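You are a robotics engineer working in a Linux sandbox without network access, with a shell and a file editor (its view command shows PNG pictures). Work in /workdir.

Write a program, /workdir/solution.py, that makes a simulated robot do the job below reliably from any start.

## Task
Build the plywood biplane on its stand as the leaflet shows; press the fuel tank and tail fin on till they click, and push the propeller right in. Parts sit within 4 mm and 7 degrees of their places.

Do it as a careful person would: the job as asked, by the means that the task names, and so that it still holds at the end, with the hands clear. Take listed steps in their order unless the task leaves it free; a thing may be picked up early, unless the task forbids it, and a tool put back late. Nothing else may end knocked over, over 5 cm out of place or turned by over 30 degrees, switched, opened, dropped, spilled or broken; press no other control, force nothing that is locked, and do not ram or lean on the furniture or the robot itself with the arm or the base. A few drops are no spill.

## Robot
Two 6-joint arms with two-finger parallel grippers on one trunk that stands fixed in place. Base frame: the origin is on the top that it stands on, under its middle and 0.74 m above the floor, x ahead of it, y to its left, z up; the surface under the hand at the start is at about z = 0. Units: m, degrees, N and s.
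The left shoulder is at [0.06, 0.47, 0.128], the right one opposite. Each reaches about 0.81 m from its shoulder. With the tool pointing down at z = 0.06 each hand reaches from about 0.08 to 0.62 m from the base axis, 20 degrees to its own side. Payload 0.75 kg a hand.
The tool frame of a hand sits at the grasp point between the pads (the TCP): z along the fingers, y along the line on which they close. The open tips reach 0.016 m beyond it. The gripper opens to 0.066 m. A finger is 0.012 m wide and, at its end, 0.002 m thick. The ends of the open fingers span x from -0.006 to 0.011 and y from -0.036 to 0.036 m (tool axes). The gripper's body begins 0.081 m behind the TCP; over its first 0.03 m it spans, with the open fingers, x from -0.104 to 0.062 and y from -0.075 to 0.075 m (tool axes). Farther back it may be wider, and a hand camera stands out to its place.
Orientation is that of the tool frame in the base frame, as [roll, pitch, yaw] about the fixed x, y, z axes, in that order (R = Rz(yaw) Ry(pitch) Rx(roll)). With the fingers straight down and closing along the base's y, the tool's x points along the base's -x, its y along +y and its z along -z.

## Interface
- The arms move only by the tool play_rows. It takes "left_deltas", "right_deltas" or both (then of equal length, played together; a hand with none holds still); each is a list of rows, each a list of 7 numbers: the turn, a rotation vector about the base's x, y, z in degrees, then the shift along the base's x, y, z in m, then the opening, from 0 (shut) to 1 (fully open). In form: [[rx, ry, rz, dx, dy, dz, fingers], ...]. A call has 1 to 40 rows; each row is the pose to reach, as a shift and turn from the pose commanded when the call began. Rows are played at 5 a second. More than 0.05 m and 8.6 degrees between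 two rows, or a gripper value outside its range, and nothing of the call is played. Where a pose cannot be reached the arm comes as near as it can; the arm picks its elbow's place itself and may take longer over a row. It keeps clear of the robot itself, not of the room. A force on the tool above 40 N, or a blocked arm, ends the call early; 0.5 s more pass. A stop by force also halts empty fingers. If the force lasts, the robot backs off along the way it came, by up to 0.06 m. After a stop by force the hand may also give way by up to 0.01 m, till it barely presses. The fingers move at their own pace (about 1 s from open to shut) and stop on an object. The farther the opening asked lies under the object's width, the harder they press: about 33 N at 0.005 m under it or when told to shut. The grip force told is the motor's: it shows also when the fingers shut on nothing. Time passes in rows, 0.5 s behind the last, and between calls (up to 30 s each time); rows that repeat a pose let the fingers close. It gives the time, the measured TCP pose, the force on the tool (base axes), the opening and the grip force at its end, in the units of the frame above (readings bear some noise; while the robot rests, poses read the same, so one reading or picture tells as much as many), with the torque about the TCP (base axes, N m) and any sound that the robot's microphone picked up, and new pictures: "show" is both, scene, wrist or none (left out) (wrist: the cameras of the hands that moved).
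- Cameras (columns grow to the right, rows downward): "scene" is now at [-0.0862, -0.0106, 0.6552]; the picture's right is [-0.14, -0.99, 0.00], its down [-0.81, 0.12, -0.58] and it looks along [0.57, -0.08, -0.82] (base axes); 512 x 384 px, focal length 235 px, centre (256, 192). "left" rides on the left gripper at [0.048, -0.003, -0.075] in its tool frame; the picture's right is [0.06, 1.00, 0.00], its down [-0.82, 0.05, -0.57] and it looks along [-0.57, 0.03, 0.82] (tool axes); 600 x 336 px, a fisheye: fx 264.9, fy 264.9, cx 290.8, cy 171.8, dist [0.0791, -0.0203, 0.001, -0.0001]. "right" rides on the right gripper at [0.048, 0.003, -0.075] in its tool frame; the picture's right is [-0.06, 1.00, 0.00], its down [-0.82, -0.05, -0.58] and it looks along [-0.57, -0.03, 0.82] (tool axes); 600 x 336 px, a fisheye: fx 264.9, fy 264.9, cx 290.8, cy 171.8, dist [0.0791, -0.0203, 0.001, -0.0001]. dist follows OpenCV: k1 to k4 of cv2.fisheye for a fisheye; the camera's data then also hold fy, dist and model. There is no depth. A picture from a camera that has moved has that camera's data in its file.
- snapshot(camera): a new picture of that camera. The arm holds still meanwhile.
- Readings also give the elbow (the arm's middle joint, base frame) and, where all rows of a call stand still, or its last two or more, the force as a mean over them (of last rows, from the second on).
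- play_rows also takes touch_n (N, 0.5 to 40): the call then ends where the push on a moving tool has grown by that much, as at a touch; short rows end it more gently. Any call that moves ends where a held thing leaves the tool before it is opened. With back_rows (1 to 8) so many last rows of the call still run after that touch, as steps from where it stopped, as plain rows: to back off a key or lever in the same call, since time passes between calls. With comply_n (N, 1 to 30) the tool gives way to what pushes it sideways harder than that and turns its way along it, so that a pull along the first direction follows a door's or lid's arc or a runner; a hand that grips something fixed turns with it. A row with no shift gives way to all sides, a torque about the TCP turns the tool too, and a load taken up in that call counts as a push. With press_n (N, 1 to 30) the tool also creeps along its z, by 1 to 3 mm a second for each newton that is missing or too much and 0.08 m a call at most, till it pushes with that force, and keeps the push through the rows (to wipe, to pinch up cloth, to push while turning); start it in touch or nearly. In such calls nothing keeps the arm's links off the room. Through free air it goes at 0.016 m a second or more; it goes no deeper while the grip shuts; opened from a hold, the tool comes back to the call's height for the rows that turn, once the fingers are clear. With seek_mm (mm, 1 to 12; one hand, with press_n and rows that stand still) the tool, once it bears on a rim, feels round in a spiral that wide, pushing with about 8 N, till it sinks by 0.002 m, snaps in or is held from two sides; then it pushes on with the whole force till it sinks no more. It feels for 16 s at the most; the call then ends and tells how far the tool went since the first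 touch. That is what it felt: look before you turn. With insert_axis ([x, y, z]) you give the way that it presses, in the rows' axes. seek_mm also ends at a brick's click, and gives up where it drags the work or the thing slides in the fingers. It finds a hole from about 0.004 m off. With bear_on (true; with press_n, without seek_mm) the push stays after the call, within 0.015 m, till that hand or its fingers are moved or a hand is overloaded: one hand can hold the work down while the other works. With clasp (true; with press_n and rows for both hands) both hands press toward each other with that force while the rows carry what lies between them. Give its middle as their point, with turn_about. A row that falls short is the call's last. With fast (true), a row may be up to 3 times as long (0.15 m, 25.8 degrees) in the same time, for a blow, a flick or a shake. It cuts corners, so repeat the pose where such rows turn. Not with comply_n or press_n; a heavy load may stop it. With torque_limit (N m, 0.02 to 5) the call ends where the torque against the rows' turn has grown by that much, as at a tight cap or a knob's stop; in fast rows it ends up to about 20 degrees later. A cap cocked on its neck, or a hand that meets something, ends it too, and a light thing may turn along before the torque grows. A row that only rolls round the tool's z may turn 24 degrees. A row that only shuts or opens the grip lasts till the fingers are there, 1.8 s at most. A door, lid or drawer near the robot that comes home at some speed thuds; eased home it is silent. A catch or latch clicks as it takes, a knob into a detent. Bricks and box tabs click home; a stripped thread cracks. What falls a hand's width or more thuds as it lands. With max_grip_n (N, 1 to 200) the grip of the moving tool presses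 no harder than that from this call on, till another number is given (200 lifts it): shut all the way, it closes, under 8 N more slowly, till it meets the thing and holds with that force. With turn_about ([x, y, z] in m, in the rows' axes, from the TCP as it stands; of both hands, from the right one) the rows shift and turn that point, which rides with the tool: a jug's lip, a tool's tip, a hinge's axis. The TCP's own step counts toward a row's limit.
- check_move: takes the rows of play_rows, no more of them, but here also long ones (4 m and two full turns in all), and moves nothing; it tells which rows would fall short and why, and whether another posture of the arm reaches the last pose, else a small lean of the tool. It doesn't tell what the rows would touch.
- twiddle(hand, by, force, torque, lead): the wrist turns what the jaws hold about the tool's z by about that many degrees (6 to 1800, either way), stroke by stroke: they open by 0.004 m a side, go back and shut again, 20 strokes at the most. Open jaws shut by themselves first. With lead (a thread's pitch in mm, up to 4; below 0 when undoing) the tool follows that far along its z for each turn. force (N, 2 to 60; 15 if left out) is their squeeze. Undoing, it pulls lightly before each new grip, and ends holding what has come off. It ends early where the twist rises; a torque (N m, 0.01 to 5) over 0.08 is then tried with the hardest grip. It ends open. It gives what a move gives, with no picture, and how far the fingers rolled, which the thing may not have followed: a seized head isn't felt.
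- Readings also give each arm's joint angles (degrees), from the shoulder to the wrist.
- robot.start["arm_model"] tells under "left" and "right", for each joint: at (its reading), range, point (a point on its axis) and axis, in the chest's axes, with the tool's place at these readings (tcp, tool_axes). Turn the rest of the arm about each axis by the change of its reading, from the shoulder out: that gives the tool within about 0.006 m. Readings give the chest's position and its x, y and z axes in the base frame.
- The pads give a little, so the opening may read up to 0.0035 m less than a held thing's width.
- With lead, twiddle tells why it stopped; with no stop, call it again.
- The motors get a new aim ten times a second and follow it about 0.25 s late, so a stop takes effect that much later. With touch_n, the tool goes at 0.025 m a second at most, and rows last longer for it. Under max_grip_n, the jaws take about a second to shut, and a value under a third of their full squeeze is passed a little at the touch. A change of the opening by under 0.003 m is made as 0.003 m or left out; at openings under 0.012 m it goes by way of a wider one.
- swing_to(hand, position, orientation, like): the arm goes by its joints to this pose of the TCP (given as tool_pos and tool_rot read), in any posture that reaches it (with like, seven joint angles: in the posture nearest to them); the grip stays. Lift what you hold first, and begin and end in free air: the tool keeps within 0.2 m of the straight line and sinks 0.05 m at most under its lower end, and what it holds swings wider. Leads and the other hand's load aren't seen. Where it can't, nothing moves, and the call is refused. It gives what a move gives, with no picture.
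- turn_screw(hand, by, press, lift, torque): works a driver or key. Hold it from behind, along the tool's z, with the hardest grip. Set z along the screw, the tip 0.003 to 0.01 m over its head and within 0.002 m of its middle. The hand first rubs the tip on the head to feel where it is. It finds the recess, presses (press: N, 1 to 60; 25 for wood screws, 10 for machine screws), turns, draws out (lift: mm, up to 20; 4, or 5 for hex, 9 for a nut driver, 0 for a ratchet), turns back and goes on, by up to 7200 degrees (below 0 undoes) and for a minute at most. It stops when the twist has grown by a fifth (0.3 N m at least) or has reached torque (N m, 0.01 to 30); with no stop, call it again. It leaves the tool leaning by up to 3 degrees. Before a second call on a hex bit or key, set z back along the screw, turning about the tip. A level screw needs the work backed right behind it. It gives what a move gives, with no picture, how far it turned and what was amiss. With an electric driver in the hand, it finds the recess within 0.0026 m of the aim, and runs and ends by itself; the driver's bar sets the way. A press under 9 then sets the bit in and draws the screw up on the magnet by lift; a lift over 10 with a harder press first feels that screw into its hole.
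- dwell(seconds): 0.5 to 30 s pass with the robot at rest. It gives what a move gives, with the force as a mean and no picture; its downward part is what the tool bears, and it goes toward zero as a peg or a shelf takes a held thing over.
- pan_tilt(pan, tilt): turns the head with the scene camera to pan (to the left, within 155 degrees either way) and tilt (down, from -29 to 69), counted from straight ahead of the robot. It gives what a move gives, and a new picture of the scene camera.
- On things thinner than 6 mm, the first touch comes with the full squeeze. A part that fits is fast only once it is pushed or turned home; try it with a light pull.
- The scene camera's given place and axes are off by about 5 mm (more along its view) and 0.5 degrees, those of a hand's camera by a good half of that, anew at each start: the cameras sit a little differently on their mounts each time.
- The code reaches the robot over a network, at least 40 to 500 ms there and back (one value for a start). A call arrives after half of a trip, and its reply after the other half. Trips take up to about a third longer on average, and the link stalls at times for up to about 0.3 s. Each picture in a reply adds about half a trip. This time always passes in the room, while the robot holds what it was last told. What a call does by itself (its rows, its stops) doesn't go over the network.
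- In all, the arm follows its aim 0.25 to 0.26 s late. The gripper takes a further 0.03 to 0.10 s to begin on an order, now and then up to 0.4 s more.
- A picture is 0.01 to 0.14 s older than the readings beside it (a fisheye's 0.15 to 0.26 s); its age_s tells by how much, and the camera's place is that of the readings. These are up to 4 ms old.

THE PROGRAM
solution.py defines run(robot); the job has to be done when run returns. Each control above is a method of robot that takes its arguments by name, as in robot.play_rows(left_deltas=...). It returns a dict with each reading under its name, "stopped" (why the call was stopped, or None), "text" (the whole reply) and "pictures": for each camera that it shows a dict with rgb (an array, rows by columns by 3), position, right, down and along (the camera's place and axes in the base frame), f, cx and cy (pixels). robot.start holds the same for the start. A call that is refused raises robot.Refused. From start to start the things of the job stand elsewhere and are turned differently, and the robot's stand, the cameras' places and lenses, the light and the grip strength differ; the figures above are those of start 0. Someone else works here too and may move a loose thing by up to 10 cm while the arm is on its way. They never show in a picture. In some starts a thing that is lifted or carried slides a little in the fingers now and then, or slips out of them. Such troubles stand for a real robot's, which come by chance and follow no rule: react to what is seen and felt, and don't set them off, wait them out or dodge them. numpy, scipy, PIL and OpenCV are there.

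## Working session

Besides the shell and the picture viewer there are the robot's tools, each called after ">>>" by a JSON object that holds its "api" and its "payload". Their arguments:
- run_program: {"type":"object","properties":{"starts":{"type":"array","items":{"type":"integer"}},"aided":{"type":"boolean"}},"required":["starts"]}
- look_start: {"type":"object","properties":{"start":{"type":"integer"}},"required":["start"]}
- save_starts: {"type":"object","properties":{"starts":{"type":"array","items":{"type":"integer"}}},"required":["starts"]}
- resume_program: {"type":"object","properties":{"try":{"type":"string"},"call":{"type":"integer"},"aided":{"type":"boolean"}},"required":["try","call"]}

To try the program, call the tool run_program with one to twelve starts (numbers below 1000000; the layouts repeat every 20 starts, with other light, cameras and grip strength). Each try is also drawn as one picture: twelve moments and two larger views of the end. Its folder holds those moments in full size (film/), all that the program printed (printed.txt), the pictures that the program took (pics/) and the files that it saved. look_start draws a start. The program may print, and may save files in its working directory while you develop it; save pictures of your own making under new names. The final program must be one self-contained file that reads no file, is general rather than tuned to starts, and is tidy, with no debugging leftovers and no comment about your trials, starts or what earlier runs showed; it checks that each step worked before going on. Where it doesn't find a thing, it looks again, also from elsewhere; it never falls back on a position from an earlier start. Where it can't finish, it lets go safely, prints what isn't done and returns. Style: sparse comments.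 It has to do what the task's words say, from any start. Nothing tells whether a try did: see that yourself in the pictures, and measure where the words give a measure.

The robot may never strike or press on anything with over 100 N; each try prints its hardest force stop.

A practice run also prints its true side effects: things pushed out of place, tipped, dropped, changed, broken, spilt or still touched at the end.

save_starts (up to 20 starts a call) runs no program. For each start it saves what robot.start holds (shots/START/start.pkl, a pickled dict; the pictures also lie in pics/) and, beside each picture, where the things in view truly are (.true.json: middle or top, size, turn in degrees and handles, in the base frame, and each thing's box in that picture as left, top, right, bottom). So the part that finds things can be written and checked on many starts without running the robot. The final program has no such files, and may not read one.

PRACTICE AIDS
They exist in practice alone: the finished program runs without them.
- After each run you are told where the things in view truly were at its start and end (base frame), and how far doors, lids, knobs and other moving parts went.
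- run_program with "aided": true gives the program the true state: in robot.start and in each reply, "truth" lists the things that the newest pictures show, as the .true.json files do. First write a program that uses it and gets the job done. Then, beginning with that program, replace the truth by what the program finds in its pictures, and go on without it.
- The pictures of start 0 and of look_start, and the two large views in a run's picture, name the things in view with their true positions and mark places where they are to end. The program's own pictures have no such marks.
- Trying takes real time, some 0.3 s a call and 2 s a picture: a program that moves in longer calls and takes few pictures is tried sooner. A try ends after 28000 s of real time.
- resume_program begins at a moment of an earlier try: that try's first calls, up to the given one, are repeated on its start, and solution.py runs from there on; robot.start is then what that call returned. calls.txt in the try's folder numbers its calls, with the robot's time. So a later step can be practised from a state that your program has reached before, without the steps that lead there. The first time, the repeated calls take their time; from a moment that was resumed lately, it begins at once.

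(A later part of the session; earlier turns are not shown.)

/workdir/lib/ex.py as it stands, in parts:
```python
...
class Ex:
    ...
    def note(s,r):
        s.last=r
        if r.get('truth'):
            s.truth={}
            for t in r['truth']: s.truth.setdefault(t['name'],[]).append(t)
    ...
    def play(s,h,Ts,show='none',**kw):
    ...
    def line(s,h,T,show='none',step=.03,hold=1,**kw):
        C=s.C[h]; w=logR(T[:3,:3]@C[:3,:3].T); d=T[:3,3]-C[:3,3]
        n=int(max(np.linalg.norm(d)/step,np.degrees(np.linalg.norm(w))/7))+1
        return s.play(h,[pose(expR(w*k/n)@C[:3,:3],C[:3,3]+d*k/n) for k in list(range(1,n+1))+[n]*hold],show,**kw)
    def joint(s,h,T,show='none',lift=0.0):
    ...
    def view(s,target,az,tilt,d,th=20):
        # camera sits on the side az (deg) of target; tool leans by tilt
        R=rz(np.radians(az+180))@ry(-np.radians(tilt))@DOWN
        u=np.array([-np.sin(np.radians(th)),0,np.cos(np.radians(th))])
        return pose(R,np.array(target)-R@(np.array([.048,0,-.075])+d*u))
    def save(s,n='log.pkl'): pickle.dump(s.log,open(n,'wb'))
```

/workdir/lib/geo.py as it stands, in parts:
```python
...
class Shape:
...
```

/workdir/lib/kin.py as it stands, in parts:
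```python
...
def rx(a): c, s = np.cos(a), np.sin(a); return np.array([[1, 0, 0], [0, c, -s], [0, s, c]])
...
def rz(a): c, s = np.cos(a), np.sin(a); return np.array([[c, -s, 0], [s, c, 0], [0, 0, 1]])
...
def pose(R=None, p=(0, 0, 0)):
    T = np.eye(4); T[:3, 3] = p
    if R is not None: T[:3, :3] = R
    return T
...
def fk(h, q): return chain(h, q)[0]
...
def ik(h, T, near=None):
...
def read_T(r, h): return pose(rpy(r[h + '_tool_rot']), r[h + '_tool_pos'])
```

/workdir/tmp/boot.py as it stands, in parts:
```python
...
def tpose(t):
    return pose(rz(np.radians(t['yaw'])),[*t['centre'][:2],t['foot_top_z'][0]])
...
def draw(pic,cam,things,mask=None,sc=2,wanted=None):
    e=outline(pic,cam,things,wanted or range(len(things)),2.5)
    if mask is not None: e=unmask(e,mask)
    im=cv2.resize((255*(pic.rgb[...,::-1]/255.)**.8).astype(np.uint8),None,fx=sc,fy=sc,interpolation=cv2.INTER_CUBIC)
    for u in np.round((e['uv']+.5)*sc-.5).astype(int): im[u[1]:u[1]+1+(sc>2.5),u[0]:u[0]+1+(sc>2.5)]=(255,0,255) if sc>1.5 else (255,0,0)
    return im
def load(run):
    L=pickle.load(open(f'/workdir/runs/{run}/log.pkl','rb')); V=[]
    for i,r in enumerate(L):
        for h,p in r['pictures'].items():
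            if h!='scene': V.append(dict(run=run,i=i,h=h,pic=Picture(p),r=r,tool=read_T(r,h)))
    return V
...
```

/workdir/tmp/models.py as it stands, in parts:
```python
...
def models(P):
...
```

```bash
cd /workdir; cat tmp/boot.py tmp/ba.py; cat solution.py
```

```text
import sys; sys.path.insert(0,'/workdir/lib'); sys.path.insert(0,'/workdir/tmp')
from edge import *
from models import *
import pickle
np.set_printoptions(precision=2,suppress=True,linewidth=170)
def tpose(t):
    return pose(rz(np.radians(t['yaw'])),[*t['centre'][:2],t['foot_top_z'][0]])
def fingermask(pics):
    m=np.percentile(np.array([p.rgb.mean(2) for p in pics]),80,axis=0)<75
    m=cv2.morphologyEx(m.astype(np.uint8),cv2.MORPH_OPEN,np.ones((3,3)))
    return cv2.dilate(m,np.ones((11,11)))>0
def unmask(e,mask):
    u=np.round(e['uv']).astype(int); return pick(e,~mask[u[:,1],u[:,0]])
def move(T,x,c):
    R=expR(x[3:]); return pose(R@T[:3,:3],c+R@(T[:3,3]-c)+x[:3])
def gradmaps(pic,sig):
    im=cv2.GaussianBlur(np.log(pic.rgb.astype(np.float32)+15),(0,0),.8)
    gx,gy=cv2.Sobel(im,-1,1,0)/8,cv2.Sobel(im,-1,0,1)/8
    out=[]
    for a in np.arange(8)*np.pi/8:
        al=np.linalg.norm(gx*np.cos(a)+gy*np.sin(a),axis=2); ac=np.linalg.norm(-gx*np.sin(a)+gy*np.cos(a),axis=2)
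        v=np.maximum(al-1.5*ac,0); v=v/(v+.06)
        out.append(cv2.GaussianBlur(v.astype(np.float32),(0,0),sig))
    return np.array(out)
def coarse(pic,cam,things,mask,rng=7,wanted=None):
    e=unmask(outline(pic,cam,things,wanted or range(len(things)),7),mask)
    if len(e['uv'])<20: return cam
    G=gradmaps(pic,2.); G[:,mask]=0.1
    b=np.round(np.arctan2(e['n'][:,1],e['n'][:,0])/(np.pi/8)).astype(int)%8
    d=pic.rays(e['uv']); a=np.radians(np.arange(-rng,rng+.1,.7))
    W=np.stack(np.meshgrid(a,a,np.radians(np.arange(-rng,rng+.1,1.))),-1).reshape(-1,3)
    sc=[]
    for Wc in np.array_split(W,20):
        uv=pic.project(np.einsum('kij,nj->kni',expR(Wc),d)); ok=pic.within(uv,1); u=np.round(uv).astype(int)
        sc.append(np.where(ok,G[b,np.clip(u[...,1],0,pic.h-1),np.clip(u[...,0],0,pic.w-1)],.1).mean(1))
    sc=np.concatenate(sc); return cam@pose(expR(-W[sc.argmax()]))
def refine(pic,cam,things,mask,reaches=(10,8,6,4,3,2.5,2.5),wanted=None):
    cam0=cam
    for reach in reaches:
        e=unmask(outline(pic,cam,things,wanted or range(len(things))),mask)
        if len(e['uv'])<20: return cam,0,0
        s,g,c=profile(pic,e,reach); m=np.linalg.norm(g,axis=2)
        off,st=peaks(s,m,m/(c.mean(2)+30)*np.exp(-.5*(s/reach)**2))
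        X=np.array([apply(things[i][1],p) for i,p in zip(e['who'],e['p'])])
        uv,J=slope(pic,cam,X,e['n']); cc=cam[:3,3]+cam[:3,2]*.12
        A=-np.c_[J,np.cross(X-cc,J)]; x=np.zeros(6)
        for it in range(6):
            r=off-A@x; w=(st>8)*np.where(e['clean'],1,.3)/(1+(r/(reach/4))**2)**(1 if it<2 else 2)
            x=np.linalg.solve((A.T*w)@A+np.diag([1/.003**2]*3+[1/.02**2]*3),(A.T*w)@off)
        cam=move(cam,x,cc)
    return cam,np.mean((abs(r)<1)&(st>8)),len(r)
def draw(pic,cam,things,mask=None,sc=2,wanted=None):
    e=outline(pic,cam,things,wanted or range(len(things)),2.5)
    if mask is not None: e=unmask(e,mask)
    im=cv2.resize((255*(pic.rgb[...,::-1]/255.)**.8).astype(np.uint8),None,fx=sc,fy=sc,interpolation=cv2.INTER_CUBIC)
    for u in np.round((e['uv']+.5)*sc-.5).astype(int): im[u[1]:u[1]+1+(sc>2.5),u[0]:u[0]+1+(sc>2.5)]=(255,0,255) if sc>1.5 else (255,0,0)
    return im
def load(run):
    L=pickle.load(open(f'/workdir/runs/{run}/log.pkl','rb')); V=[]
    for i,r in enumerate(L):
        for h,p in r['pictures'].items():
            if h!='scene': V.append(dict(run=run,i=i,h=h,pic=Picture(p),r=r,tool=read_T(r,h)))
    return V
if __name__=='__main__':
    M={k:Shape(v) for k,v in models(P0).items()}; out={}
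    for run,st in(('005_start0',0),('005_start7',7)):
        V=[v for v in load(run) if st==0 or v['i']<36]
        tr=json.load(open(f'shots/{st}/pics/000_scene.true.json'))['things']
        things=[(M[t['name']],tpose(t)) for t in tr if t['name'] in M]
        mask={h:fingermask([v['pic'] for v in V if v['h']==h]) for h in('left','right')}
        for v in V:
            pic=v['pic']; cam=coarse(pic,pic.T,things,mask[v['h']]); cam,q,n=refine(pic,cam,things,mask[v['h']])
            D=inv(v['tool'])@cam@inv(pic.T)@v['tool']
            out[run,v['i']]=(cam,q,n)
            if q>.5 and n>100: print(st,v['i'],v['h'][0],'%.2f %d'%(q,n),D[:3,3]*1e3,np.degrees(logR(D[:3,:3])))
    pickle.dump(out,open('tmp/cams.pkl','wb'))
from boot import *
import scipy.sparse as sp, scipy.sparse.linalg as sl
GRAV=lambda h,q:(lambda T,p,a:np.array([np.cross(c-p[j],[0,0,-9.81*m])@a[j] for j in range(6) for m,c in [(1,T[:3,3])]]))(*chain(h,q))
def torques(h,q):
    T,p,a=chain(h,q); hand=p[3]+T[:3,2]*.09-T[:3,0]*.01
    links=[(1,.9,(p[1]+p[2])/2+.25*(p[2]-p[1])),(2,.7,p[2]+(p[3]-p[2])*.6),(5,.8,hand)]
    return np.array([sum(np.cross(c-p[j],[0,0,-9.81*m])@a[j] for k,m,c in links if k>=j) for j in range(6)])
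NK=6+6+6
def kincam(v,x):
    q=v['q']+x[:6]+x[6:12]*v['tau']
    return fk(v['h'],q)@v['mount']@pose(expR(x[15:18]),x[12:15])
KS=np.r_[np.radians([1,1,1,1,1,4]),np.radians([.01,.3,.3,1,1,.01]),[.003]*3,np.radians([.4]*3)]
def twist(A,B,c):
    R=A[:3,:3]@B[:3,:3].T; return np.r_[A[:3,3]-c-R@(B[:3,3]-c),logR(R)]
def ba(V,OBJ,K,P,free,reaches,vs=(.002,.5),verbose=True):
    names=[k for k in P if free(k)]
    for reach in reaches:
        M={k:Shape(v) for k,v in models(P).items()}; dL={}
        for k in names:
            for m,pr in models({**P,k:P[k]+.01}).items():
                if k.split('_')[0]==PRE.get(m):
                    d=(np.vstack([p.edges() for p in pr if not p.quiet])[:,:2]-M[m].lines[:,:2])*100
                    s=M[m]; dL.setdefault(m,[]).append((names.index(k),d[s.line,0]*(1-s.u[:,None])+d[s.line,1]*s.u[:,None]))
        ko={k:len(names)+NK*i for i,k in enumerate(K)}; n=len(names)+NK*len(K)
        for o in OBJ: o['ix']=n; n+=6
        for v in V: v['ix']=n; n+=6
        H=np.zeros((n,n)); b=np.zeros(n); data=[]
        def add(ix,A,r,w):
            H[np.ix_(ix,ix)]+=(A.T*w)@A; b[ix]+=(A.T*w)@r
        for i,k in enumerate(names): add([i],np.ones((1,1)),np.array([P0[k]-P[k]]),np.array([1/2.**2]))
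        for k in K: add(np.arange(NK)+ko[k],np.eye(NK),-K[k],1/KS**2)
        for o in OBJ: add(np.arange(6)+o['ix'],np.eye(6),twist(o['T0'],o['T'],o['T'][:3,3]),1/o['sig']**2)
        for v in V:
            pic,cam=v['pic'],v['cam']; cc=cam[:3,3]+cam[:3,2]*.09; x=K[v['run'],v['h']]; c0=kincam(v,x)
            Jk=np.array([twist(kincam(v,x+1e-5*e),c0,cc)*1e5 for e in np.eye(NK)]).T
            v['res']=twist(c0,cam,cc)
            add(np.r_[np.arange(6)+v['ix'],np.arange(NK)+ko[v['run'],v['h']]],np.c_[np.eye(6),-Jk],v['res'],1/np.r_[[vs[0]]*3,np.radians([vs[1]]*3)]**2)
            ob=[o for o in OBJ if o['run']==v['run'] and o['when'](v['i'])]; things=[(M[o['name']],o['T']) for o in ob]
            e=unmask(outline(pic,cam,things,range(len(things))),v['mask'])
            if len(e['uv'])<10: v['q_']=0; continue
            s,g,c=profile(pic,e,reach); m=np.linalg.norm(g,axis=2)
            off,st=peaks(s,m,m/(c.mean(2)+30)*np.exp(-.5*(s/reach)**2)); v['q_']=np.mean((abs(off)<1)&(st>8))
            for i in np.unique(e['who']):
                o=ob[i]; k=(e['who']==i)&(st>7)
                if not k.any(): continue
                X=apply(o['T'],e['p'][k]); uv,J=slope(pic,cam,X,e['n'][k]); dl=dL.get(o['name'],[])
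                A=np.c_[-J,-np.cross(X-cc,J),J,np.cross(X-o['T'][:3,3],J),np.array([((J@o['T'][:3,:3])*d[e['k'][k]]).sum(1) for _,d in dl]).reshape(len(dl),k.sum()).T]
                data.append((np.r_[np.arange(6)+v['ix'],np.arange(6)+o['ix'],[j for j,_ in dl]].astype(int),A,off[k],np.where(e['clean'][k],1,.15)*np.minimum(1,st[k]/25)))
        H0,b0=H.copy(),b.copy(); x=np.zeros(n)
        for it in range(4):
            H[:],b[:]=H0,b0
            for ix,A,off,w in data:
                r=off-A@x[ix]; add(ix,A,off,w/(1+(r/(reach/4))**2)**(1 if it<1 else 2)/max(1,reach/2.5)**2)
            x=np.linalg.solve(H,b)
        for i,k in enumerate(names): P[k]+=x[i]
        for k in K: K[k]=K[k]+x[ko[k]:ko[k]+NK]
        for o in OBJ: o['T']=move(o['T'],x[o['ix']:o['ix']+6],o['T'][:3,3])
        for v in V: v['cam']=move(v['cam'],x[v['ix']:v['ix']+6],v['cam'][:3,3]+v['cam'][:3,2]*.09)
        if verbose: print(reach,'inl %.3f'%np.mean([v['q_'] for v in V]),'view res rms',np.sqrt(np.mean([v['res']**2 for v in V],0))*np.r_[[1e3]*3,[57.3]*3],flush=True)
    C=np.sqrt(np.diag(np.linalg.inv(H)))
    return {k:C[i] for i,k in enumerate(names)}
PRE={'biplane stand':'st','wing parts board':'wb','fuselage parts board':'fb','lower wing':'lw','upper wing':'uw','tailplane':'tp','undercarriage':'uc','fuselage':'f','wing strut':'s','propeller':'p','tail fin':'n','fuel tank':'k'}
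def prep(V):
    mask={h:fingermask([v['pic'] for v in V if v['h']==h]) for h in set(v['h'] for v in V)}
    for h in mask:
        Ms=[inv(v['tool'])@v['pic'].T for v in V if v['h']==h]
        mount=pose(Rot.from_matrix([m[:3,:3] for m in Ms]).mean().as_matrix(),np.mean([m[:3,3] for m in Ms],0))
        for v in V:
            if v['h']==h: v['mask']=mask[h]; v['mount']=mount; v['q']=ik(h,v['pic'].T@inv(mount),read_q(v['r'],h)); v['tau']=torques(h,v['q'])
if __name__=='__main__':
    from scipy.optimize import least_squares
    C=pickle.load(open('cams.pkl','rb')); V=[];OBJ=[];K={}
    for run,st in(('005_start0',0),('005_start7',7)):
        W=[v for v in load(run) if (st==0 or v['i']<36) and not v['r']['stopped']]; prep(W); V+=W
        for h in('left','right'):
            G=[v for v in W if v['h']==h and C[run,v['i']][1]>.6 and C[run,v['i']][2]>120]
            f=lambda x:np.r_[x/KS*.5,np.concatenate([twist(kincam(v,x),C[run,v['i']][0],v['tool'][:3,3])/np.r_[[.003]*3,[.012]*3] for v in G])]
            K[run,h]=least_squares(f,np.zeros(NK),loss='soft_l1',x_scale=KS).x
        for t in json.load(open(f'/workdir/shots/{st}/pics/000_scene.true.json'))['things']:
            if t['name'] not in PRE: continue
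            o=dict(run=run,name=t['name'],T0=tpose(t),sig=np.r_[.0004,.0004,.0003,.004,.004,.006],when=lambda i:True)
            if t['name']=='tail fin' and st==7: continue
            if t['name']=='fuel tank' and st==0:
                o['when']=lambda i:i<33
                OBJ.append(dict(o,T=tpose(dict(t,centre=[.137,.287],yaw=86)),T0=tpose(dict(t,centre=[.137,.287],yaw=86)),when=lambda i:i>40))
            o['T']=o['T0'].copy(); OBJ.append(o)
    for v in V: v['cam']=kincam(v,K[v['run'],v['h']])
    P=dict(P0)
    ba(V,OBJ,K,P,lambda k:False,[10,8,6,5])
    sd=ba(V,OBJ,K,P,lambda k:True,[6,5,4,4,3,3,2.5,2.5])
    print(' '.join('%s=%.2f%s'%(k,P[k],'' if sd[k]<.15 else '?') for k in P))
    for k in K: print(k,np.degrees(K[k][:12]),K[k][12:15]*1e3,np.degrees(K[k][15:]))
    for o in OBJ: o['when']=[i for i in range(100) if o['when'](i)]
    json.dump(P,open('P1.json','w')); pickle.dump((V,OBJ,K),open('ba1.pkl','wb'))
import sys, pickle; sys.path.insert(0,'/workdir/lib')
from ex import *
def run(robot):
    e=Ex(robot); tr={k:v for k,v in e.truth.items()}
    e.joint('left',pose(DOWN,[.25,.4,.22])); e.joint('right',pose(DOWN,[.25,-.35,.22]))
    def tour(h,name,views,zmin,off=(0,0,0)):
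        c=np.array(tr[name][0]['centre'])+off
        for az,tilt,d in views:
            T=e.view(c,az,tilt,d)
            while T[2,3]<zmin: d+=.005; T=e.view(c,az,tilt,d)
            if not e.ok(h,T): print('skip',name,az,tilt); continue
            r=e.joint(h,T,'wrist',lift=.04); print(len(e.log)-1,name,az,tilt,round(d,3),r['stopped'])
    ring=lambda d,azs,t:[(a,t,d) for a in azs]
    tour('right','undercarriage',ring(.13,(180,-135,-90,-45,0),35)+ring(.13,(-90,180),-10)+ring(.13,(180,-90),55),.09)
    tour('right','fuselage',ring(.15,(180,-135,-90,90,135),35)+ring(.15,(-90,180),-10),.10)
    tour('right','propeller',ring(.13,(180,-135,-90,135,90),35)+ring(.13,(-90,180),-10)+ring(.13,(-90,),55),.085)
    tour('right','wing strut',ring(.13,(-90,90,135),40),.085)
    e.joint('right',pose(DOWN,[.25,-.35,.22]))
    tour('left','tail fin',ring(.115,(180,135,90,45,0,-135),35)+ring(.12,(180,90),-10)+ring(.12,(90,135),55),.075 if tr['tail fin'][0]['centre'][2]>.02 else .04)
    tour('left','fuel tank',ring(.115,(180,90,45),30)+ring(.12,(180,90),-10),.04)
    tour('left','tailplane',ring(.13,(180,),-10)+ring(.13,(180,90),30),.06)
    tour('left','lower wing',ring(.16,(180,),-10)+ring(.16,(180,90),35),.08)
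    tour('left','upper wing',ring(.16,(180,),-10)+ring(.16,(180,),35),.08)
    tour('left','biplane stand',ring(.18,(180,90,45),0)+ring(.18,(180,135,90,45),40),.11)
    e.save()
```

View /workdir/start0/pics/000_scene.png

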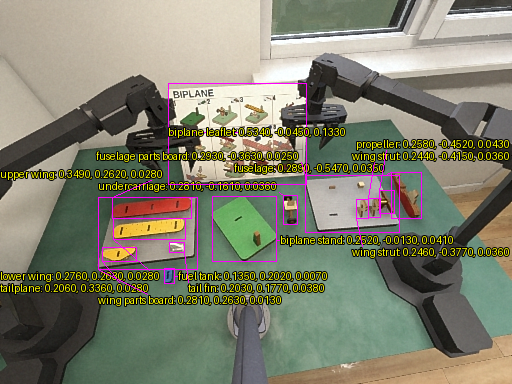

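```bash
cd /workdir; ls runs/* | head -80; cat tmp/lv.py tmp/mm.py; ls runs/003_start0/pics; ls start0 pics
```

```text
runs/002_start1:
pics

runs/003_start0:
calls.txt
film
film.png
log.pkl
pics
printed.txt
solution.py

runs/004_start0:
calls.txt
film
film.png
log.pkl
pics
printed.txt
solution.py

runs/005_start0:
calls.txt
film
film.png
log.pkl
pics
printed.txt
solution.py

runs/005_start7:
calls.txt
film
film.png
log.pkl
pics
printed.txt
solution.py
import sys, cv2, numpy as np, pickle
# lv.py log out cols scale x0,y0,x1,y1 idx...
L=pickle.load(open(sys.argv[1],'rb'));out=sys.argv[2];cols=int(sys.argv[3]);sc=float(sys.argv[4]);x0,y0,x1,y1=map(int,sys.argv[5].split(','))
ims=[]
for i in sys.argv[6:]:
    p=L[int(i)]['pictures']; p=p.get('left') or p.get('right')
    im=p['rgb'][y0:y1,x0:x1,::-1][::-1,::-1]
    im=(255*(im/255.)**0.75).astype(np.uint8)
    im=cv2.resize(im,None,fx=sc,fy=sc,interpolation=cv2.INTER_CUBIC)
    cv2.putText(im,i,(3,18),0,0.7,(0,255,255),2); ims.append(im)
while len(ims)%cols: ims.append(np.zeros_like(ims[0]))
cv2.imwrite(out,np.vstack([np.hstack(ims[j:j+cols]) for j in range(0,len(ims),cols)]))
import sys, cv2, numpy as np, glob, os
# usage: mm.py out cols scale rot files...
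out,cols,sc,rot=sys.argv[1],int(sys.argv[2]),float(sys.argv[3]),int(sys.argv[4])
ims=[]
for f in sys.argv[5:]:
    im=cv2.imread(f)
    if rot: im=im[::-1,::-1].copy()
    im=cv2.resize(im,None,fx=sc,fy=sc,interpolation=cv2.INTER_CUBIC if sc>1 else cv2.INTER_AREA)
    cv2.putText(im,os.path.basename(f)[:-4],(3,14),0,0.5,(0,255,255),1)
    ims.append(im)
H=max(i.shape[0] for i in ims);W=max(i.shape[1] for i in ims)
ims=[cv2.copyMakeBorder(i,0,H-i.shape[0],0,W-i.shape[1],0) for i in ims]
while len(ims)%cols: ims.append(np.zeros_like(ims[0]))
cv2.imwrite(out,np.vstack([np.hstack(ims[j:j+cols]) for j in range(0,len(ims),cols)]))
000_left.json
000_left.png
000_right.json
000_right.png
000_scene.json
000_scene.png
002_right.json
002_right.png
003_right.json
003_right.png
005_right.json
005_right.png
006_right.json
006_right.png
007_right.json
007_right.png
009_right.json
009_right.png
011_left.json
011_left.png
013_left.json
013_left.png
014_left.json
014_left.png
015_left.json
015_left.png
016_left.json
016_left.png
018_left.json
018_left.png
020_scene.json
020_scene.png
pics:

start0:
pics
```

```bash
cd /workdir/tmp; export OMP_NUM_THREADS=1; cp P1.json P.json; cat > ov.py <<'E'
from ba import *
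V,OBJ,K=pickle.load(open('ba1.pkl','rb'))
M={k:Shape(v) for k,v in models(P0).items()}
run=sys.argv[1]; ims=[]
for i in map(int,sys.argv[3:]):
    v=[v for v in V if v['run']==run and v['i']==i][0]
    things=[(M[o['name']],o['T']) for o in OBJ if o['run']==run and i in o['when']]
    im=draw(v['pic'],v['cam'],things,v['mask'],sc=2)[:520,200:1000][::-1,::-1].copy()
    cv2.putText(im,str(i),(3,18),0,.7,(0,255,255),2); ims.append(im)
while len(ims)%2: ims.append(ims[0]*0)
cv2.imwrite(sys.argv[2],np.vstack([np.hstack(ims[j:j+2]) for j in range(0,len(ims),2)]))
E
python ov.py 005_start0 o.png 2 11 18 25
```

```text
(no output)
```

View /workdir/tmp/o.png

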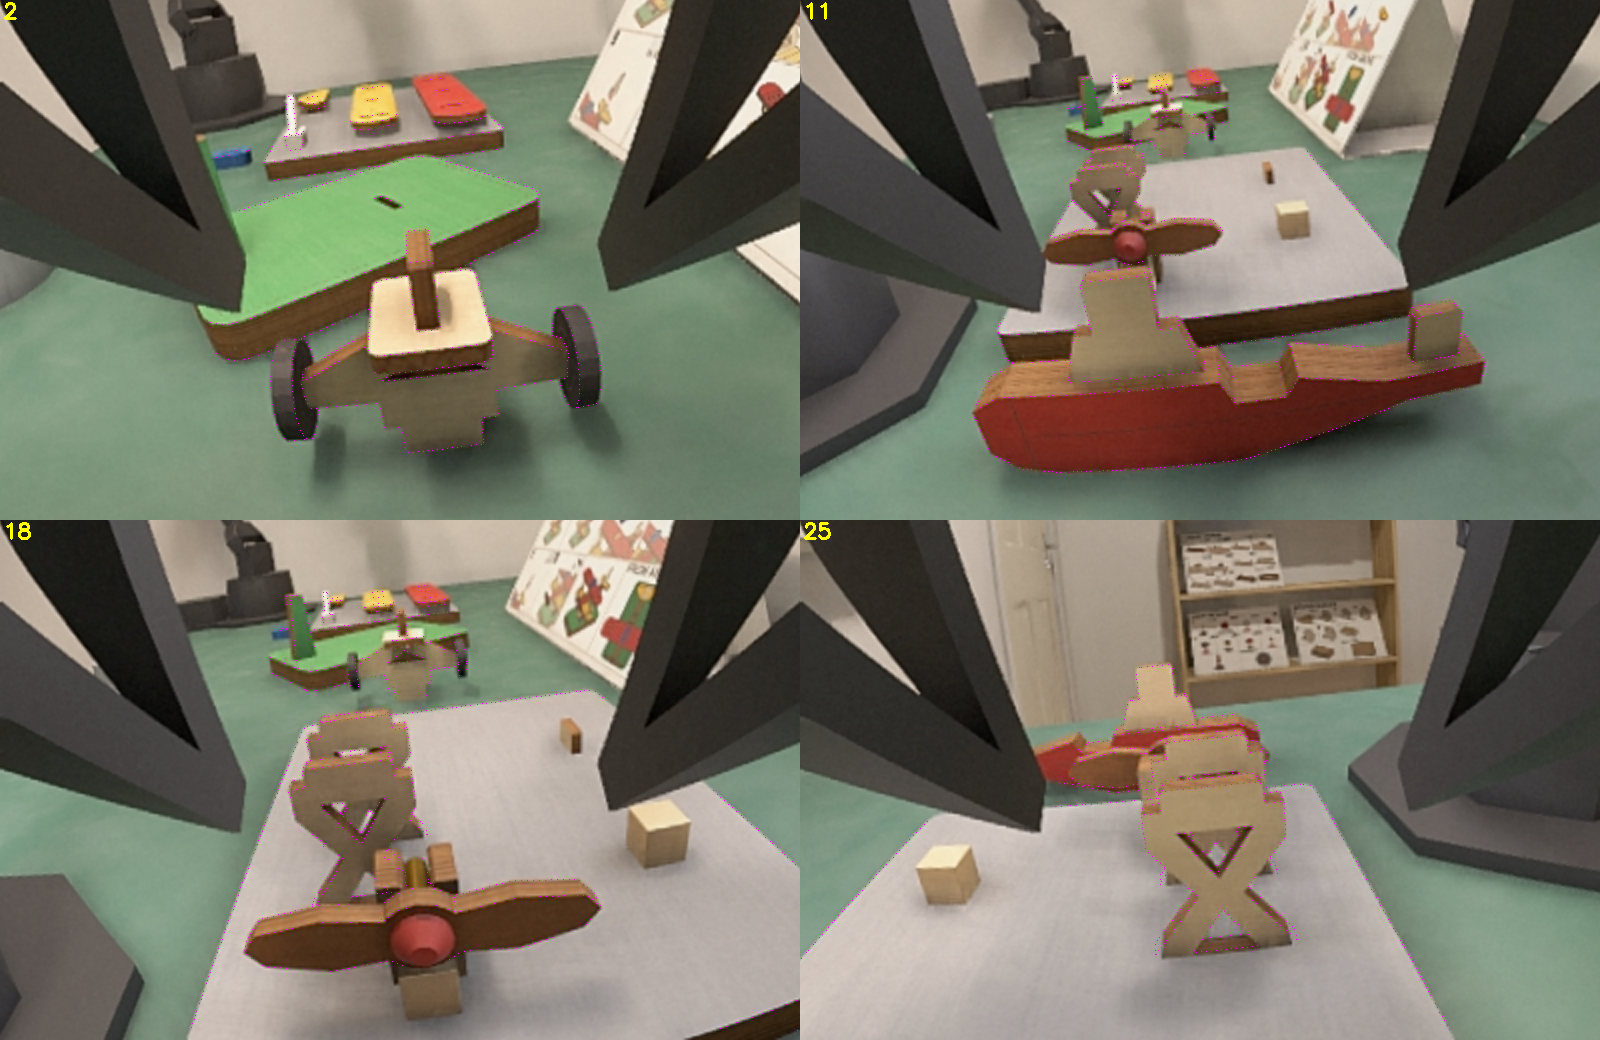

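```bash
cd /workdir/tmp; export OMP_NUM_THREADS=1; cat > reach.py <<'E'
from boot import *
DOWN=rpy([180,0,180])
# place: (name, point in stand frame, closing axis)
PL=[('uc',(0,-26,72),'x'),('lw',(0,-26,70),'y'),('fus',(0,-26,130),'x'),('s+',(78,-26,120),'x'),('s-',(-78,-26,120),'x'),('uw',(0,-26,128),'y'),('tail',(0,71,103),'y'),('fin',(0,71,130),'x'),('prop',(0,-88,92),'y')]
def okq(h,T,lim=22):
    q=ik(h,T)
    return q is not None and (q>QMIN+.03).all() and (q<QMAX-.03).all() and q[2]>np.radians(lim)
for st in range(20):
    tr={t['name']:t for t in json.load(open(f'/workdir/shots/{st}/pics/000_scene.true.json'))['things']}
    S=tpose(tr['biplane stand']); row='%2d (%.2f,%5.2f,%4d) '%(st,S[0,3],S[1,3],tr['biplane stand']['yaw'])
    for n,p,c in PL:
        row+=n+':'
        for h in('left','right'):
            best='--'
            for t in range(0,61,5):
                ok=False
                for s in(1,-1):
                    R=(rx(np.radians(s*t)) @ rz(np.pi/2) if c=='x' else ry(np.radians(s*t)))@DOWN
                    for f in(0,np.pi):
                        T=S@pose(R@rz(f),np.array(p)/1e3); U=T.copy(); U[2,3]+=.025
                        if okq(h,T) and okq(h,U): ok=True
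                if ok: best='%2d'%t; break
            row+=best+('/' if h=='left' else ' ')
    print(row)
for st in range(20):
    tr={t['name']:t for t in json.load(open(f'/workdir/shots/{st}/pics/000_scene.true.json'))['things']}
    print(st,' '.join('%s(%.2f,%.2f,%.0f,y%d,t%d)'%(n[:4],*tr[n]['centre'][:2],tr[n]['centre'][2]*1e3,tr[n]['yaw'],tr[n].get('tilt',0)) for n in('undercarriage','fuselage','fuel tank','tail fin') if n in tr))
E
python reach.py
```

```text
 0 (0.25,-0.01, 118) uc: 0/ 0 lw: 0/ 0 fus: 0/ 0 s+: 0/ 5 s-:--/ 0 uw: 0/ 0 tail: 0/ 0 fin: 0/ 0 prop: 0/ 0 
 1 (0.33, 0.07,-101) uc: 0/25 lw: 0/ 5 fus: 0/50 s+: 0/ 0 s-: 0/-- uw: 0/15 tail: 0/20 fin: 0/55 prop: 0/ 5 
 2 (0.30, 0.05, 159) uc: 0/10 lw: 0/-- fus: 0/15 s+: 0/15 s-: 0/15 uw: 0/-- tail: 0/ 0 fin: 0/ 0 prop: 0/-- 
 3 (0.30, 0.04,  93) uc: 0/ 5 lw: 0/ 5 fus: 0/15 s+: 0/60 s-:10/ 0 uw: 0/10 tail: 0/ 0 fin: 0/ 0 prop: 0/15 
 4 (0.25,-0.05, -91) uc: 0/ 0 lw: 0/ 0 fus: 0/ 0 s+:--/ 0 s-: 0/ 0 uw: 0/ 0 tail:10/ 0 fin:20/ 0 prop: 0/ 0 
 5 (0.32,-0.02, 159) uc: 0/ 0 lw: 0/ 0 fus: 0/ 0 s+: 0/ 0 s-:20/ 0 uw: 0/ 0 tail:15/ 0 fin:20/ 0 prop: 0/-- 
 6 (0.30, 0.06, -69) uc: 0/ 0 lw: 0/ 0 fus: 0/ 5 s+: 0/ 0 s-: 0/30 uw: 0/ 5 tail: 0/30 fin: 0/30 prop: 0/ 0 
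 7 (0.29, 0.02, -26) uc: 0/ 0 lw: 0/ 0 fus: 0/ 0 s+:10/ 0 s-: 0/ 0 uw: 0/ 0 tail: 0/-- fin: 0/15 prop: 0/ 0 
 8 (0.33,-0.01, -83) uc: 0/ 0 lw: 0/ 0 fus: 0/ 0 s+:60/ 0 s-: 0/15 uw: 0/ 0 tail:10/ 5 fin:15/10 prop: 0/ 0 
 9 (0.29,-0.09,-166) uc: 5/ 0 lw:10/ 0 fus:10/ 0 s+: 5/ 0 s-:15/ 0 uw:45/ 0 tail:--/ 0 fin:35/ 0 prop: 0/ 0 
10 (0.30,-0.08,-122) uc: 5/ 0 lw: 0/ 0 fus:10/ 0 s+:25/ 0 s-: 0/ 0 uw:10/ 0 tail:60/ 0 fin:35/ 0 prop: 0/ 0 
11 (0.25,-0.06,  41) uc: 5/ 0 lw:10/ 0 fus:10/ 0 s+: 5/ 0 s-:20/ 0 uw:25/ 0 tail: 0/ 0 fin: 0/ 0 prop:--/ 0 
12 (0.29, 0.02,  15) uc: 0/ 0 lw: 0/ 0 fus: 0/ 0 s+: 0/10 s-: 0/ 0 uw: 0/ 0 tail: 0/15 fin: 0/15 prop:30/ 0 
13 (0.30,-0.03,  56) uc: 0/ 0 lw: 0/ 0 fus: 5/ 0 s+: 0/-- s-:20/ 0 uw:10/ 0 tail: 0/ 0 fin: 0/ 0 prop:40/ 0 
14 (0.34, 0.06,  41) uc: 0/15 lw: 0/ 5 fus: 0/30 s+: 0/-- s-: 0/ 0 uw: 0/10 tail: 0/20 fin: 0/50 prop:60/ 5 
15 (0.29,-0.03, -94) uc: 0/ 0 lw: 0/ 0 fus: 0/ 0 s+:35/ 0 s-: 0/ 0 uw: 0/ 0 tail:10/ 0 fin:15/ 0 prop: 0/ 0 
16 (0.32, 0.06,-117) uc: 0/-- lw: 0/ 5 fus: 0/-- s+: 0/ 0 s-: 0/-- uw: 0/10 tail: 0/10 fin: 0/-- prop: 0/10 
17 (0.28, 0.08,  89) uc: 0/20 lw: 0/10 fus: 0/30 s+: 0/-- s-: 0/ 0 uw: 0/15 tail: 0/ 5 fin: 0/15 prop: 0/20 
18 (0.30, 0.08,-100) uc: 0/20 lw: 0/ 5 fus: 0/50 s+: 0/ 0 s-: 0/-- uw: 0/10 tail: 0/15 fin: 0/50 prop: 0/ 5 
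19 (0.28,-0.05,  89) uc: 0/ 0 lw: 0/ 0 fus:10/ 0 s+: 0/ 0 s-:--/ 0 uw: 5/ 0 tail: 0/ 0 fin: 0/ 0 prop:15/ 0 
0 unde(0.28,-0.16,36,y176,t0) fuse(0.29,-0.55,35,y-94,t0) fuel(0.14,0.20,7,y89,t0) tail(0.20,0.18,38,y-1,t0)
1 unde(0.29,-0.17,40,y-83,t0) fuse(0.17,-0.16,35,y-166,t0) fuel(0.19,0.31,7,y14,t0) tail(0.17,0.22,6,y-116,t99)
2 unde(0.12,-0.03,36,y-122,t0) fuse(0.32,-0.24,51,y-178,t0) fuel(0.17,0.30,15,y-94,t33) tail(0.17,0.16,6,y32,t99)
3 unde(0.15,-0.34,36,y90,t0) fuse(0.14,-0.10,35,y177,t0) fuel(0.16,0.37,7,y52,t0) tail(0.21,0.20,6,y143,t99)
4 unde(0.25,-0.29,40,y-86,t0) fuse(0.25,-0.17,35,y-72,t0) fuel(0.22,0.15,23,y4,t0) tail(0.13,0.13,6,y-52,t99)
5 unde(0.30,-0.23,40,y-95,t0) fuse(0.40,-0.29,51,y175,t0) fuel(0.27,0.21,23,y-106,t0) tail(0.36,0.13,6,y-140,t99)
6 unde(0.06,-0.10,36,y94,t0) fuse(0.37,-0.19,51,y-164,t0) fuel(0.19,0.38,7,y151,t0) tail(0.20,0.22,9,y-152,t121)
7 unde(0.30,-0.18,40,y-93,t0) fuse(0.40,-0.23,51,y177,t0) fuel(0.19,0.33,7,y93,t0) tail(0.15,0.19,6,y44,t99)
8 unde(0.12,-0.22,36,y-71,t0) fuse(0.16,-0.12,35,y93,t0) fuel(0.28,0.16,10,y87,t90) tail(0.16,0.11,6,y142,t99)
9 unde(0.28,-0.28,40,y-93,t0) fuse(0.38,-0.34,51,y177,t0) fuel(0.36,0.07,7,y67,t0) tail(0.24,0.05,6,y68,t99)
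10 unde(0.30,-0.28,40,y-91,t0) fuse(0.36,-0.54,35,y-101,t0) fuel(0.16,0.30,7,y143,t0) tail(0.18,0.17,6,y131,t99)
11 unde(0.24,-0.27,40,y-89,t0) fuse(0.12,-0.28,35,y-22,t0) fuel(0.11,0.30,7,y-13,t0) tail(0.13,0.15,6,y-50,t99)
12 unde(0.29,-0.18,40,y-87,t0) fuse(0.39,-0.23,51,y-177,t0) fuel(0.20,0.37,7,y-17,t0) tail(0.23,0.18,6,y16,t99)
13 unde(0.09,-0.23,36,y-2,t0) fuse(0.29,-0.17,35,y88,t0) fuel(0.13,0.13,7,y-84,t0) tail(0.28,0.11,6,y35,t99)
14 unde(0.30,-0.15,40,y-91,t0) fuse(0.40,-0.21,51,y179,t0) fuel(0.18,0.28,7,y63,t0) tail(0.17,0.19,6,y135,t99)
15 unde(0.25,-0.24,40,y-98,t0) fuse(0.34,-0.30,51,y172,t0) fuel(0.16,0.17,18,y98,t90) tail(0.26,0.09,6,y-31,t99)
16 unde(0.28,-0.12,40,y-94,t0) fuse(0.37,-0.18,51,y176,t0) fuel(0.23,0.36,23,y11,t0) tail(0.28,0.23,6,y-81,t99)
17 unde(0.31,-0.13,40,y-88,t0) fuse(0.41,-0.17,51,y-178,t0) fuel(0.19,0.43,7,y-108,t0) tail(0.15,0.27,6,y-55,t99)
18 unde(0.36,-0.34,36,y172,t0) fuse(0.45,0.17,35,y3,t0) fuel(0.29,0.26,7,y53,t0) tail(0.25,0.19,6,y-174,t99)
19 unde(0.12,-0.16,36,y63,t0) fuse(0.18,-0.34,35,y-178,t0) fuel(0.21,0.15,16,y87,t42) tail(0.21,0.12,6,y121,t99)
```

```bash
cd /workdir; cat > solution.py <<'E'
import sys, pickle; sys.path.insert(0,'/workdir/lib')
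from ex import *
def run(robot):
    e=Ex(robot); S=np.array(e.truth['biplane stand'][0]['centre'])
    e.joint('left',pose(DOWN,[.25,.35,.22])); e.joint('right',pose(DOWN,[.25,-.35,.22]))
    e.joint('left',e.view([.28,.25,0],180,0,.22))
    for g in(1,.66,.33,.09,0,1):
        e.grip['left']=g; e.play('left',[e.C['left']]*7,'wrist')
    R0=rx(np.radians(45))@rz(np.pi/2)@DOWN; P=np.array([.25,-.05,.2])
    e.joint('right',pose(R0,P))
    e.joint('left',e.view(P-R0[:,2]*.05,90,20,.19))
    for a in(0,45,90,165,-90):
        e.joint('right',pose(R0@rz(np.radians(a)),P)); r=robot.snapshot(camera='left'); r2=dict(e.last); r2['pictures']=r['pictures']; e.log.append(r2)
    e.joint('right',pose(R0,P)); e.joint('left',pose(DOWN,[.25,.35,.22]))
    r=robot.snapshot(camera='scene'); e.log.append(r)
    e.save()
    out=[]; rng=np.random.default_rng(0); h='right'
    band=np.radians([.3,.6,.5,.15,.15,.35]); mean=np.radians([0,-.8,-.55,0,0,0])
    T0=pose(rx(np.radians(15))@rz(np.pi/2)@DOWN,[S[0],S[1]-.03,.16]); q0=ik(h,T0)
    e.joint(h,T0); r=robot.swing_to(hand=h,position=list(T0[:3,3]),orientation=list(Rot.from_matrix(T0[:3,:3]).as_euler('xyz',degrees=True))); e.note(r); e.C[h]=T0
    for amp,per,n in((0,1,10),(1.5,1,20),(2.5,1,20),(1.5,2,32),(2.,2,20),(4,1,30)):
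        res=[]
        for k in range(5):
            e.line(h,fk(h,q0+mean+np.radians(rng.choice([-2.5,2.5],6))))
            Ts=[fk(h,q0+mean)]*3+[fk(h,q0+mean+amp*band*(1-i/n)*(-1)**(i//per)) for i in range(n)]+[fk(h,q0+mean)]
            r=e.play(h,Ts); q=ik(h,read_T(r,h),q0); res.append(np.r_[np.degrees(q-q0),(read_T(r,h)-T0)[:3,3]*1e3])
        print(amp,per,n,np.mean(res,0).round(2),'sd',np.std(res,0).round(2))
    print(r['text'])
E
```

```text
(no output)
```

>>> {"api": "run_program", "payload": {"starts": [0], "aided": true}}

```text
start 0: the program crashed; ended at 23 s after 10 calls; force stops 0; side effects: none; picture: runs/006_start0/film.png
truly, at the start (base frame, m): biplane stand middle [0.252, -0.013, 0.041], turned 118.0 degrees; undercarriage middle [0.281, -0.161, 0.036], turned 176.0 degrees; lower wing middle [0.276, 0.263, 0.028], turned -91.0 degrees; fuselage middle [0.289, -0.547, 0.035], turned -94.0 degrees; wing strut middle [0.246, -0.377, 0.036], turned -93.0 degrees; wing strut middle [0.244, -0.415, 0.036], turned -93.0 degrees; upper wing middle [0.349, 0.262, 0.028], turned -91.0 degrees; tailplane middle [0.206, 0.336, 0.028], turned -91.0 degrees; propeller middle [0.258, -0.452, 0.043], turned -3.0 degrees; fuel tank middle [0.135, 0.202, 0.007], turned 89.0 degrees; tail fin middle [0.203, 0.177, 0.038], turned -1.0 degrees; wing parts board middle [0.281, 0.263, 0.013], turned -91.0 degrees; biplane leaflet middle [0.534, -0.045, 0.133], turned -93.0 degrees; fuselage parts board middle [0.293, -0.363, 0.025], turned -93.0 degrees
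truly, at the end (base frame, m): biplane stand middle [0.252, -0.013, 0.041], turned 118.0 degrees; undercarriage middle [0.281, -0.161, 0.036], turned 176.0 degrees; lower wing middle [0.276, 0.263, 0.028], turned -91.0 degrees; fuselage middle [0.289, -0.547, 0.035], turned -94.0 degrees; wing strut middle [0.246, -0.377, 0.036], turned -93.0 degrees; wing strut middle [0.244, -0.415, 0.036], turned -93.0 degrees; upper wing middle [0.349, 0.262, 0.028], turned -91.0 degrees; tailplane middle [0.206, 0.336, 0.028], turned -91.0 degrees; propeller middle [0.258, -0.452, 0.043], turned -3.0 degrees; fuel tank middle [0.135, 0.202, 0.007], turned 89.0 degrees; tail fin middle [0.203, 0.177, 0.038], turned -1.0 degrees; wing parts board middle [0.281, 0.263, 0.013], turned -91.0 degrees; biplane leaflet middle [0.534, -0.045, 0.133], turned -93.0 degrees; fuselage parts board middle [0.293, -0.363, 0.025], turned -93.0 degrees
Traceback (most recent call last):
  File "solution.py", line 11, in run
    e.joint('left',e.view(P-R0[:,2]*.05,90,20,.19))
    ~~~~~~~^^^^^^^^^^^^^^^^^^^^^^^^^^^^^^^^^^^^^^^^
  File "/workdir/lib/ex.py", line 36, in joint
    fine=[fk(h,q0+(q1-q0)*u) for u in np.linspace(0,1,400)]
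                   ~~^~~
TypeError: unsupported operand type(s) for -: 'NoneType' and 'float'
```

```bash
cd /workdir; sed -i 's/P=np.array(\[.25,-.05,.2\])/P=np.array([.2,.05,.15])/; s/90,20,.19/90,30,.18/' solution.py; cd lib; python -c "
from ex import *
R0=rx(np.radians(45))@rz(np.pi/2)@DOWN; P=np.array([.2,.05,.15])
print(R0,np.degrees(ik('right',pose(R0,P))),np.degrees(ik('left',Ex.view(0,P-R0[:,2]*.05,90,30,.18))),Ex.view(0,P-R0[:,2]*.05,90,30,.18))"
```

```text
[[-0.    -1.    -0.   ]
 [-0.707  0.     0.707]
 [-0.707  0.    -0.707]] [ 69.712  13.249  99.309  31.597  27.901 -43.179] [-64.735  -5.972  95.863 -13.83   63.223  28.56 ] [[ 0.     1.     0.     0.2  ]
 [ 0.866 -0.    -0.5    0.073]
 [-0.5    0.    -0.866  0.26 ]
 [ 0.     0.     0.     1.   ]]
```

>>> {"api": "run_program", "payload": {"starts": [0], "aided": true}}

```text
start 0: the program crashed; ended at 72 s after 36 calls; force stops 0; side effects: none; picture: runs/007_start0/film.png
truly, at the start (base frame, m): biplane stand middle [0.252, -0.013, 0.041], turned 118.0 degrees; undercarriage middle [0.281, -0.161, 0.036], turned 176.0 degrees; lower wing middle [0.276, 0.263, 0.028], turned -91.0 degrees; fuselage middle [0.289, -0.547, 0.035], turned -94.0 degrees; wing strut middle [0.246, -0.377, 0.036], turned -93.0 degrees; wing strut middle [0.244, -0.415, 0.036], turned -93.0 degrees; upper wing middle [0.349, 0.262, 0.028], turned -91.0 degrees; tailplane middle [0.206, 0.336, 0.028], turned -91.0 degrees; propeller middle [0.258, -0.452, 0.043], turned -3.0 degrees; fuel tank middle [0.135, 0.202, 0.007], turned 89.0 degrees; tail fin middle [0.203, 0.177, 0.038], turned -1.0 degrees; wing parts board middle [0.281, 0.263, 0.013], turned -91.0 degrees; biplane leaflet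 middle [0.534, -0.045, 0.133], turned -93.0 degrees; fuselage parts board middle [0.293, -0.363, 0.025], turned -93.0 degrees
truly, at the end (base frame, m): biplane stand middle [0.252, -0.013, 0.041], turned 118.0 degrees; undercarriage middle [0.281, -0.161, 0.036], turned 176.0 degrees; lower wing middle [0.276, 0.263, 0.028], turned -91.0 degrees; fuselage middle [0.289, -0.547, 0.035], turned -94.0 degrees; wing strut middle [0.246, -0.377, 0.036], turned -93.0 degrees; wing strut middle [0.244, -0.415, 0.036], turned -93.0 degrees; upper wing middle [0.349, 0.262, 0.028], turned -91.0 degrees; tailplane middle [0.206, 0.336, 0.028], turned -91.0 degrees; propeller middle [0.258, -0.452, 0.043], turned -3.0 degrees; fuel tank middle [0.135, 0.202, 0.007], turned 89.0 degrees; tail fin middle [0.203, 0.177, 0.038], turned -1.0 degrees; wing parts board middle [0.281, 0.263, 0.013], turned -91.0 degrees; biplane leaflet middle [0.534, -0.045, 0.133], turned -93.0 degrees; fuselage parts board middle [0.293, -0.363, 0.025], turned -93.0 degrees
Traceback (most recent call last):
  File "solution.py", line 26, in run
    r=e.play(h,Ts); q=ik(h,read_T(r,h),q0); res.append(np.r_[np.degrees(q-q0),(read_T(r,h)-T0)[:3,3]*1e3])
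  File "/workdir/lib/ex.py", line 25, in play
    r=s.r.play_rows(**{h+'_deltas':rows},show=show if not Ts else 'none',**kw); s.note(r); s.C[h]=part[-1]
Refused: row 1 steps farther than a row can; nothing moved
```

```bash
cd /workdir; cat runs/007_start0/printed.txt | head -3; tail -22 runs/007_start0/calls.txt | cut -c1-150; python tmp/lv.py runs/007_start0/log.pkl tmp/o.png 3 1 0,0,600,336 0 2 4 6 7 8 9 10 1
```

```text
Traceback (most recent call last):
14 30.1 s play_rows
15 30.2 s snapshot
16 32.4 s play_rows
17 32.5 s snapshot
18 35.6 s play_rows
19 35.6 s snapshot
20 43.3 s play_rows
21 43.4 s snapshot
22 46.8 s play_rows
23 50.2 s play_rows
24 50.3 s snapshot
25 52.1 s play_rows
26 52.9 s swing_to
27 53.9 s play_rows
28 57.3 s play_rows
29 58.5 s play_rows
30 61.9 s play_rows
31 63.0 s play_rows
32 66.4 s play_rows
33 67.5 s play_rows
34 70.9 s play_rows
35 72.1 s play_rows
```

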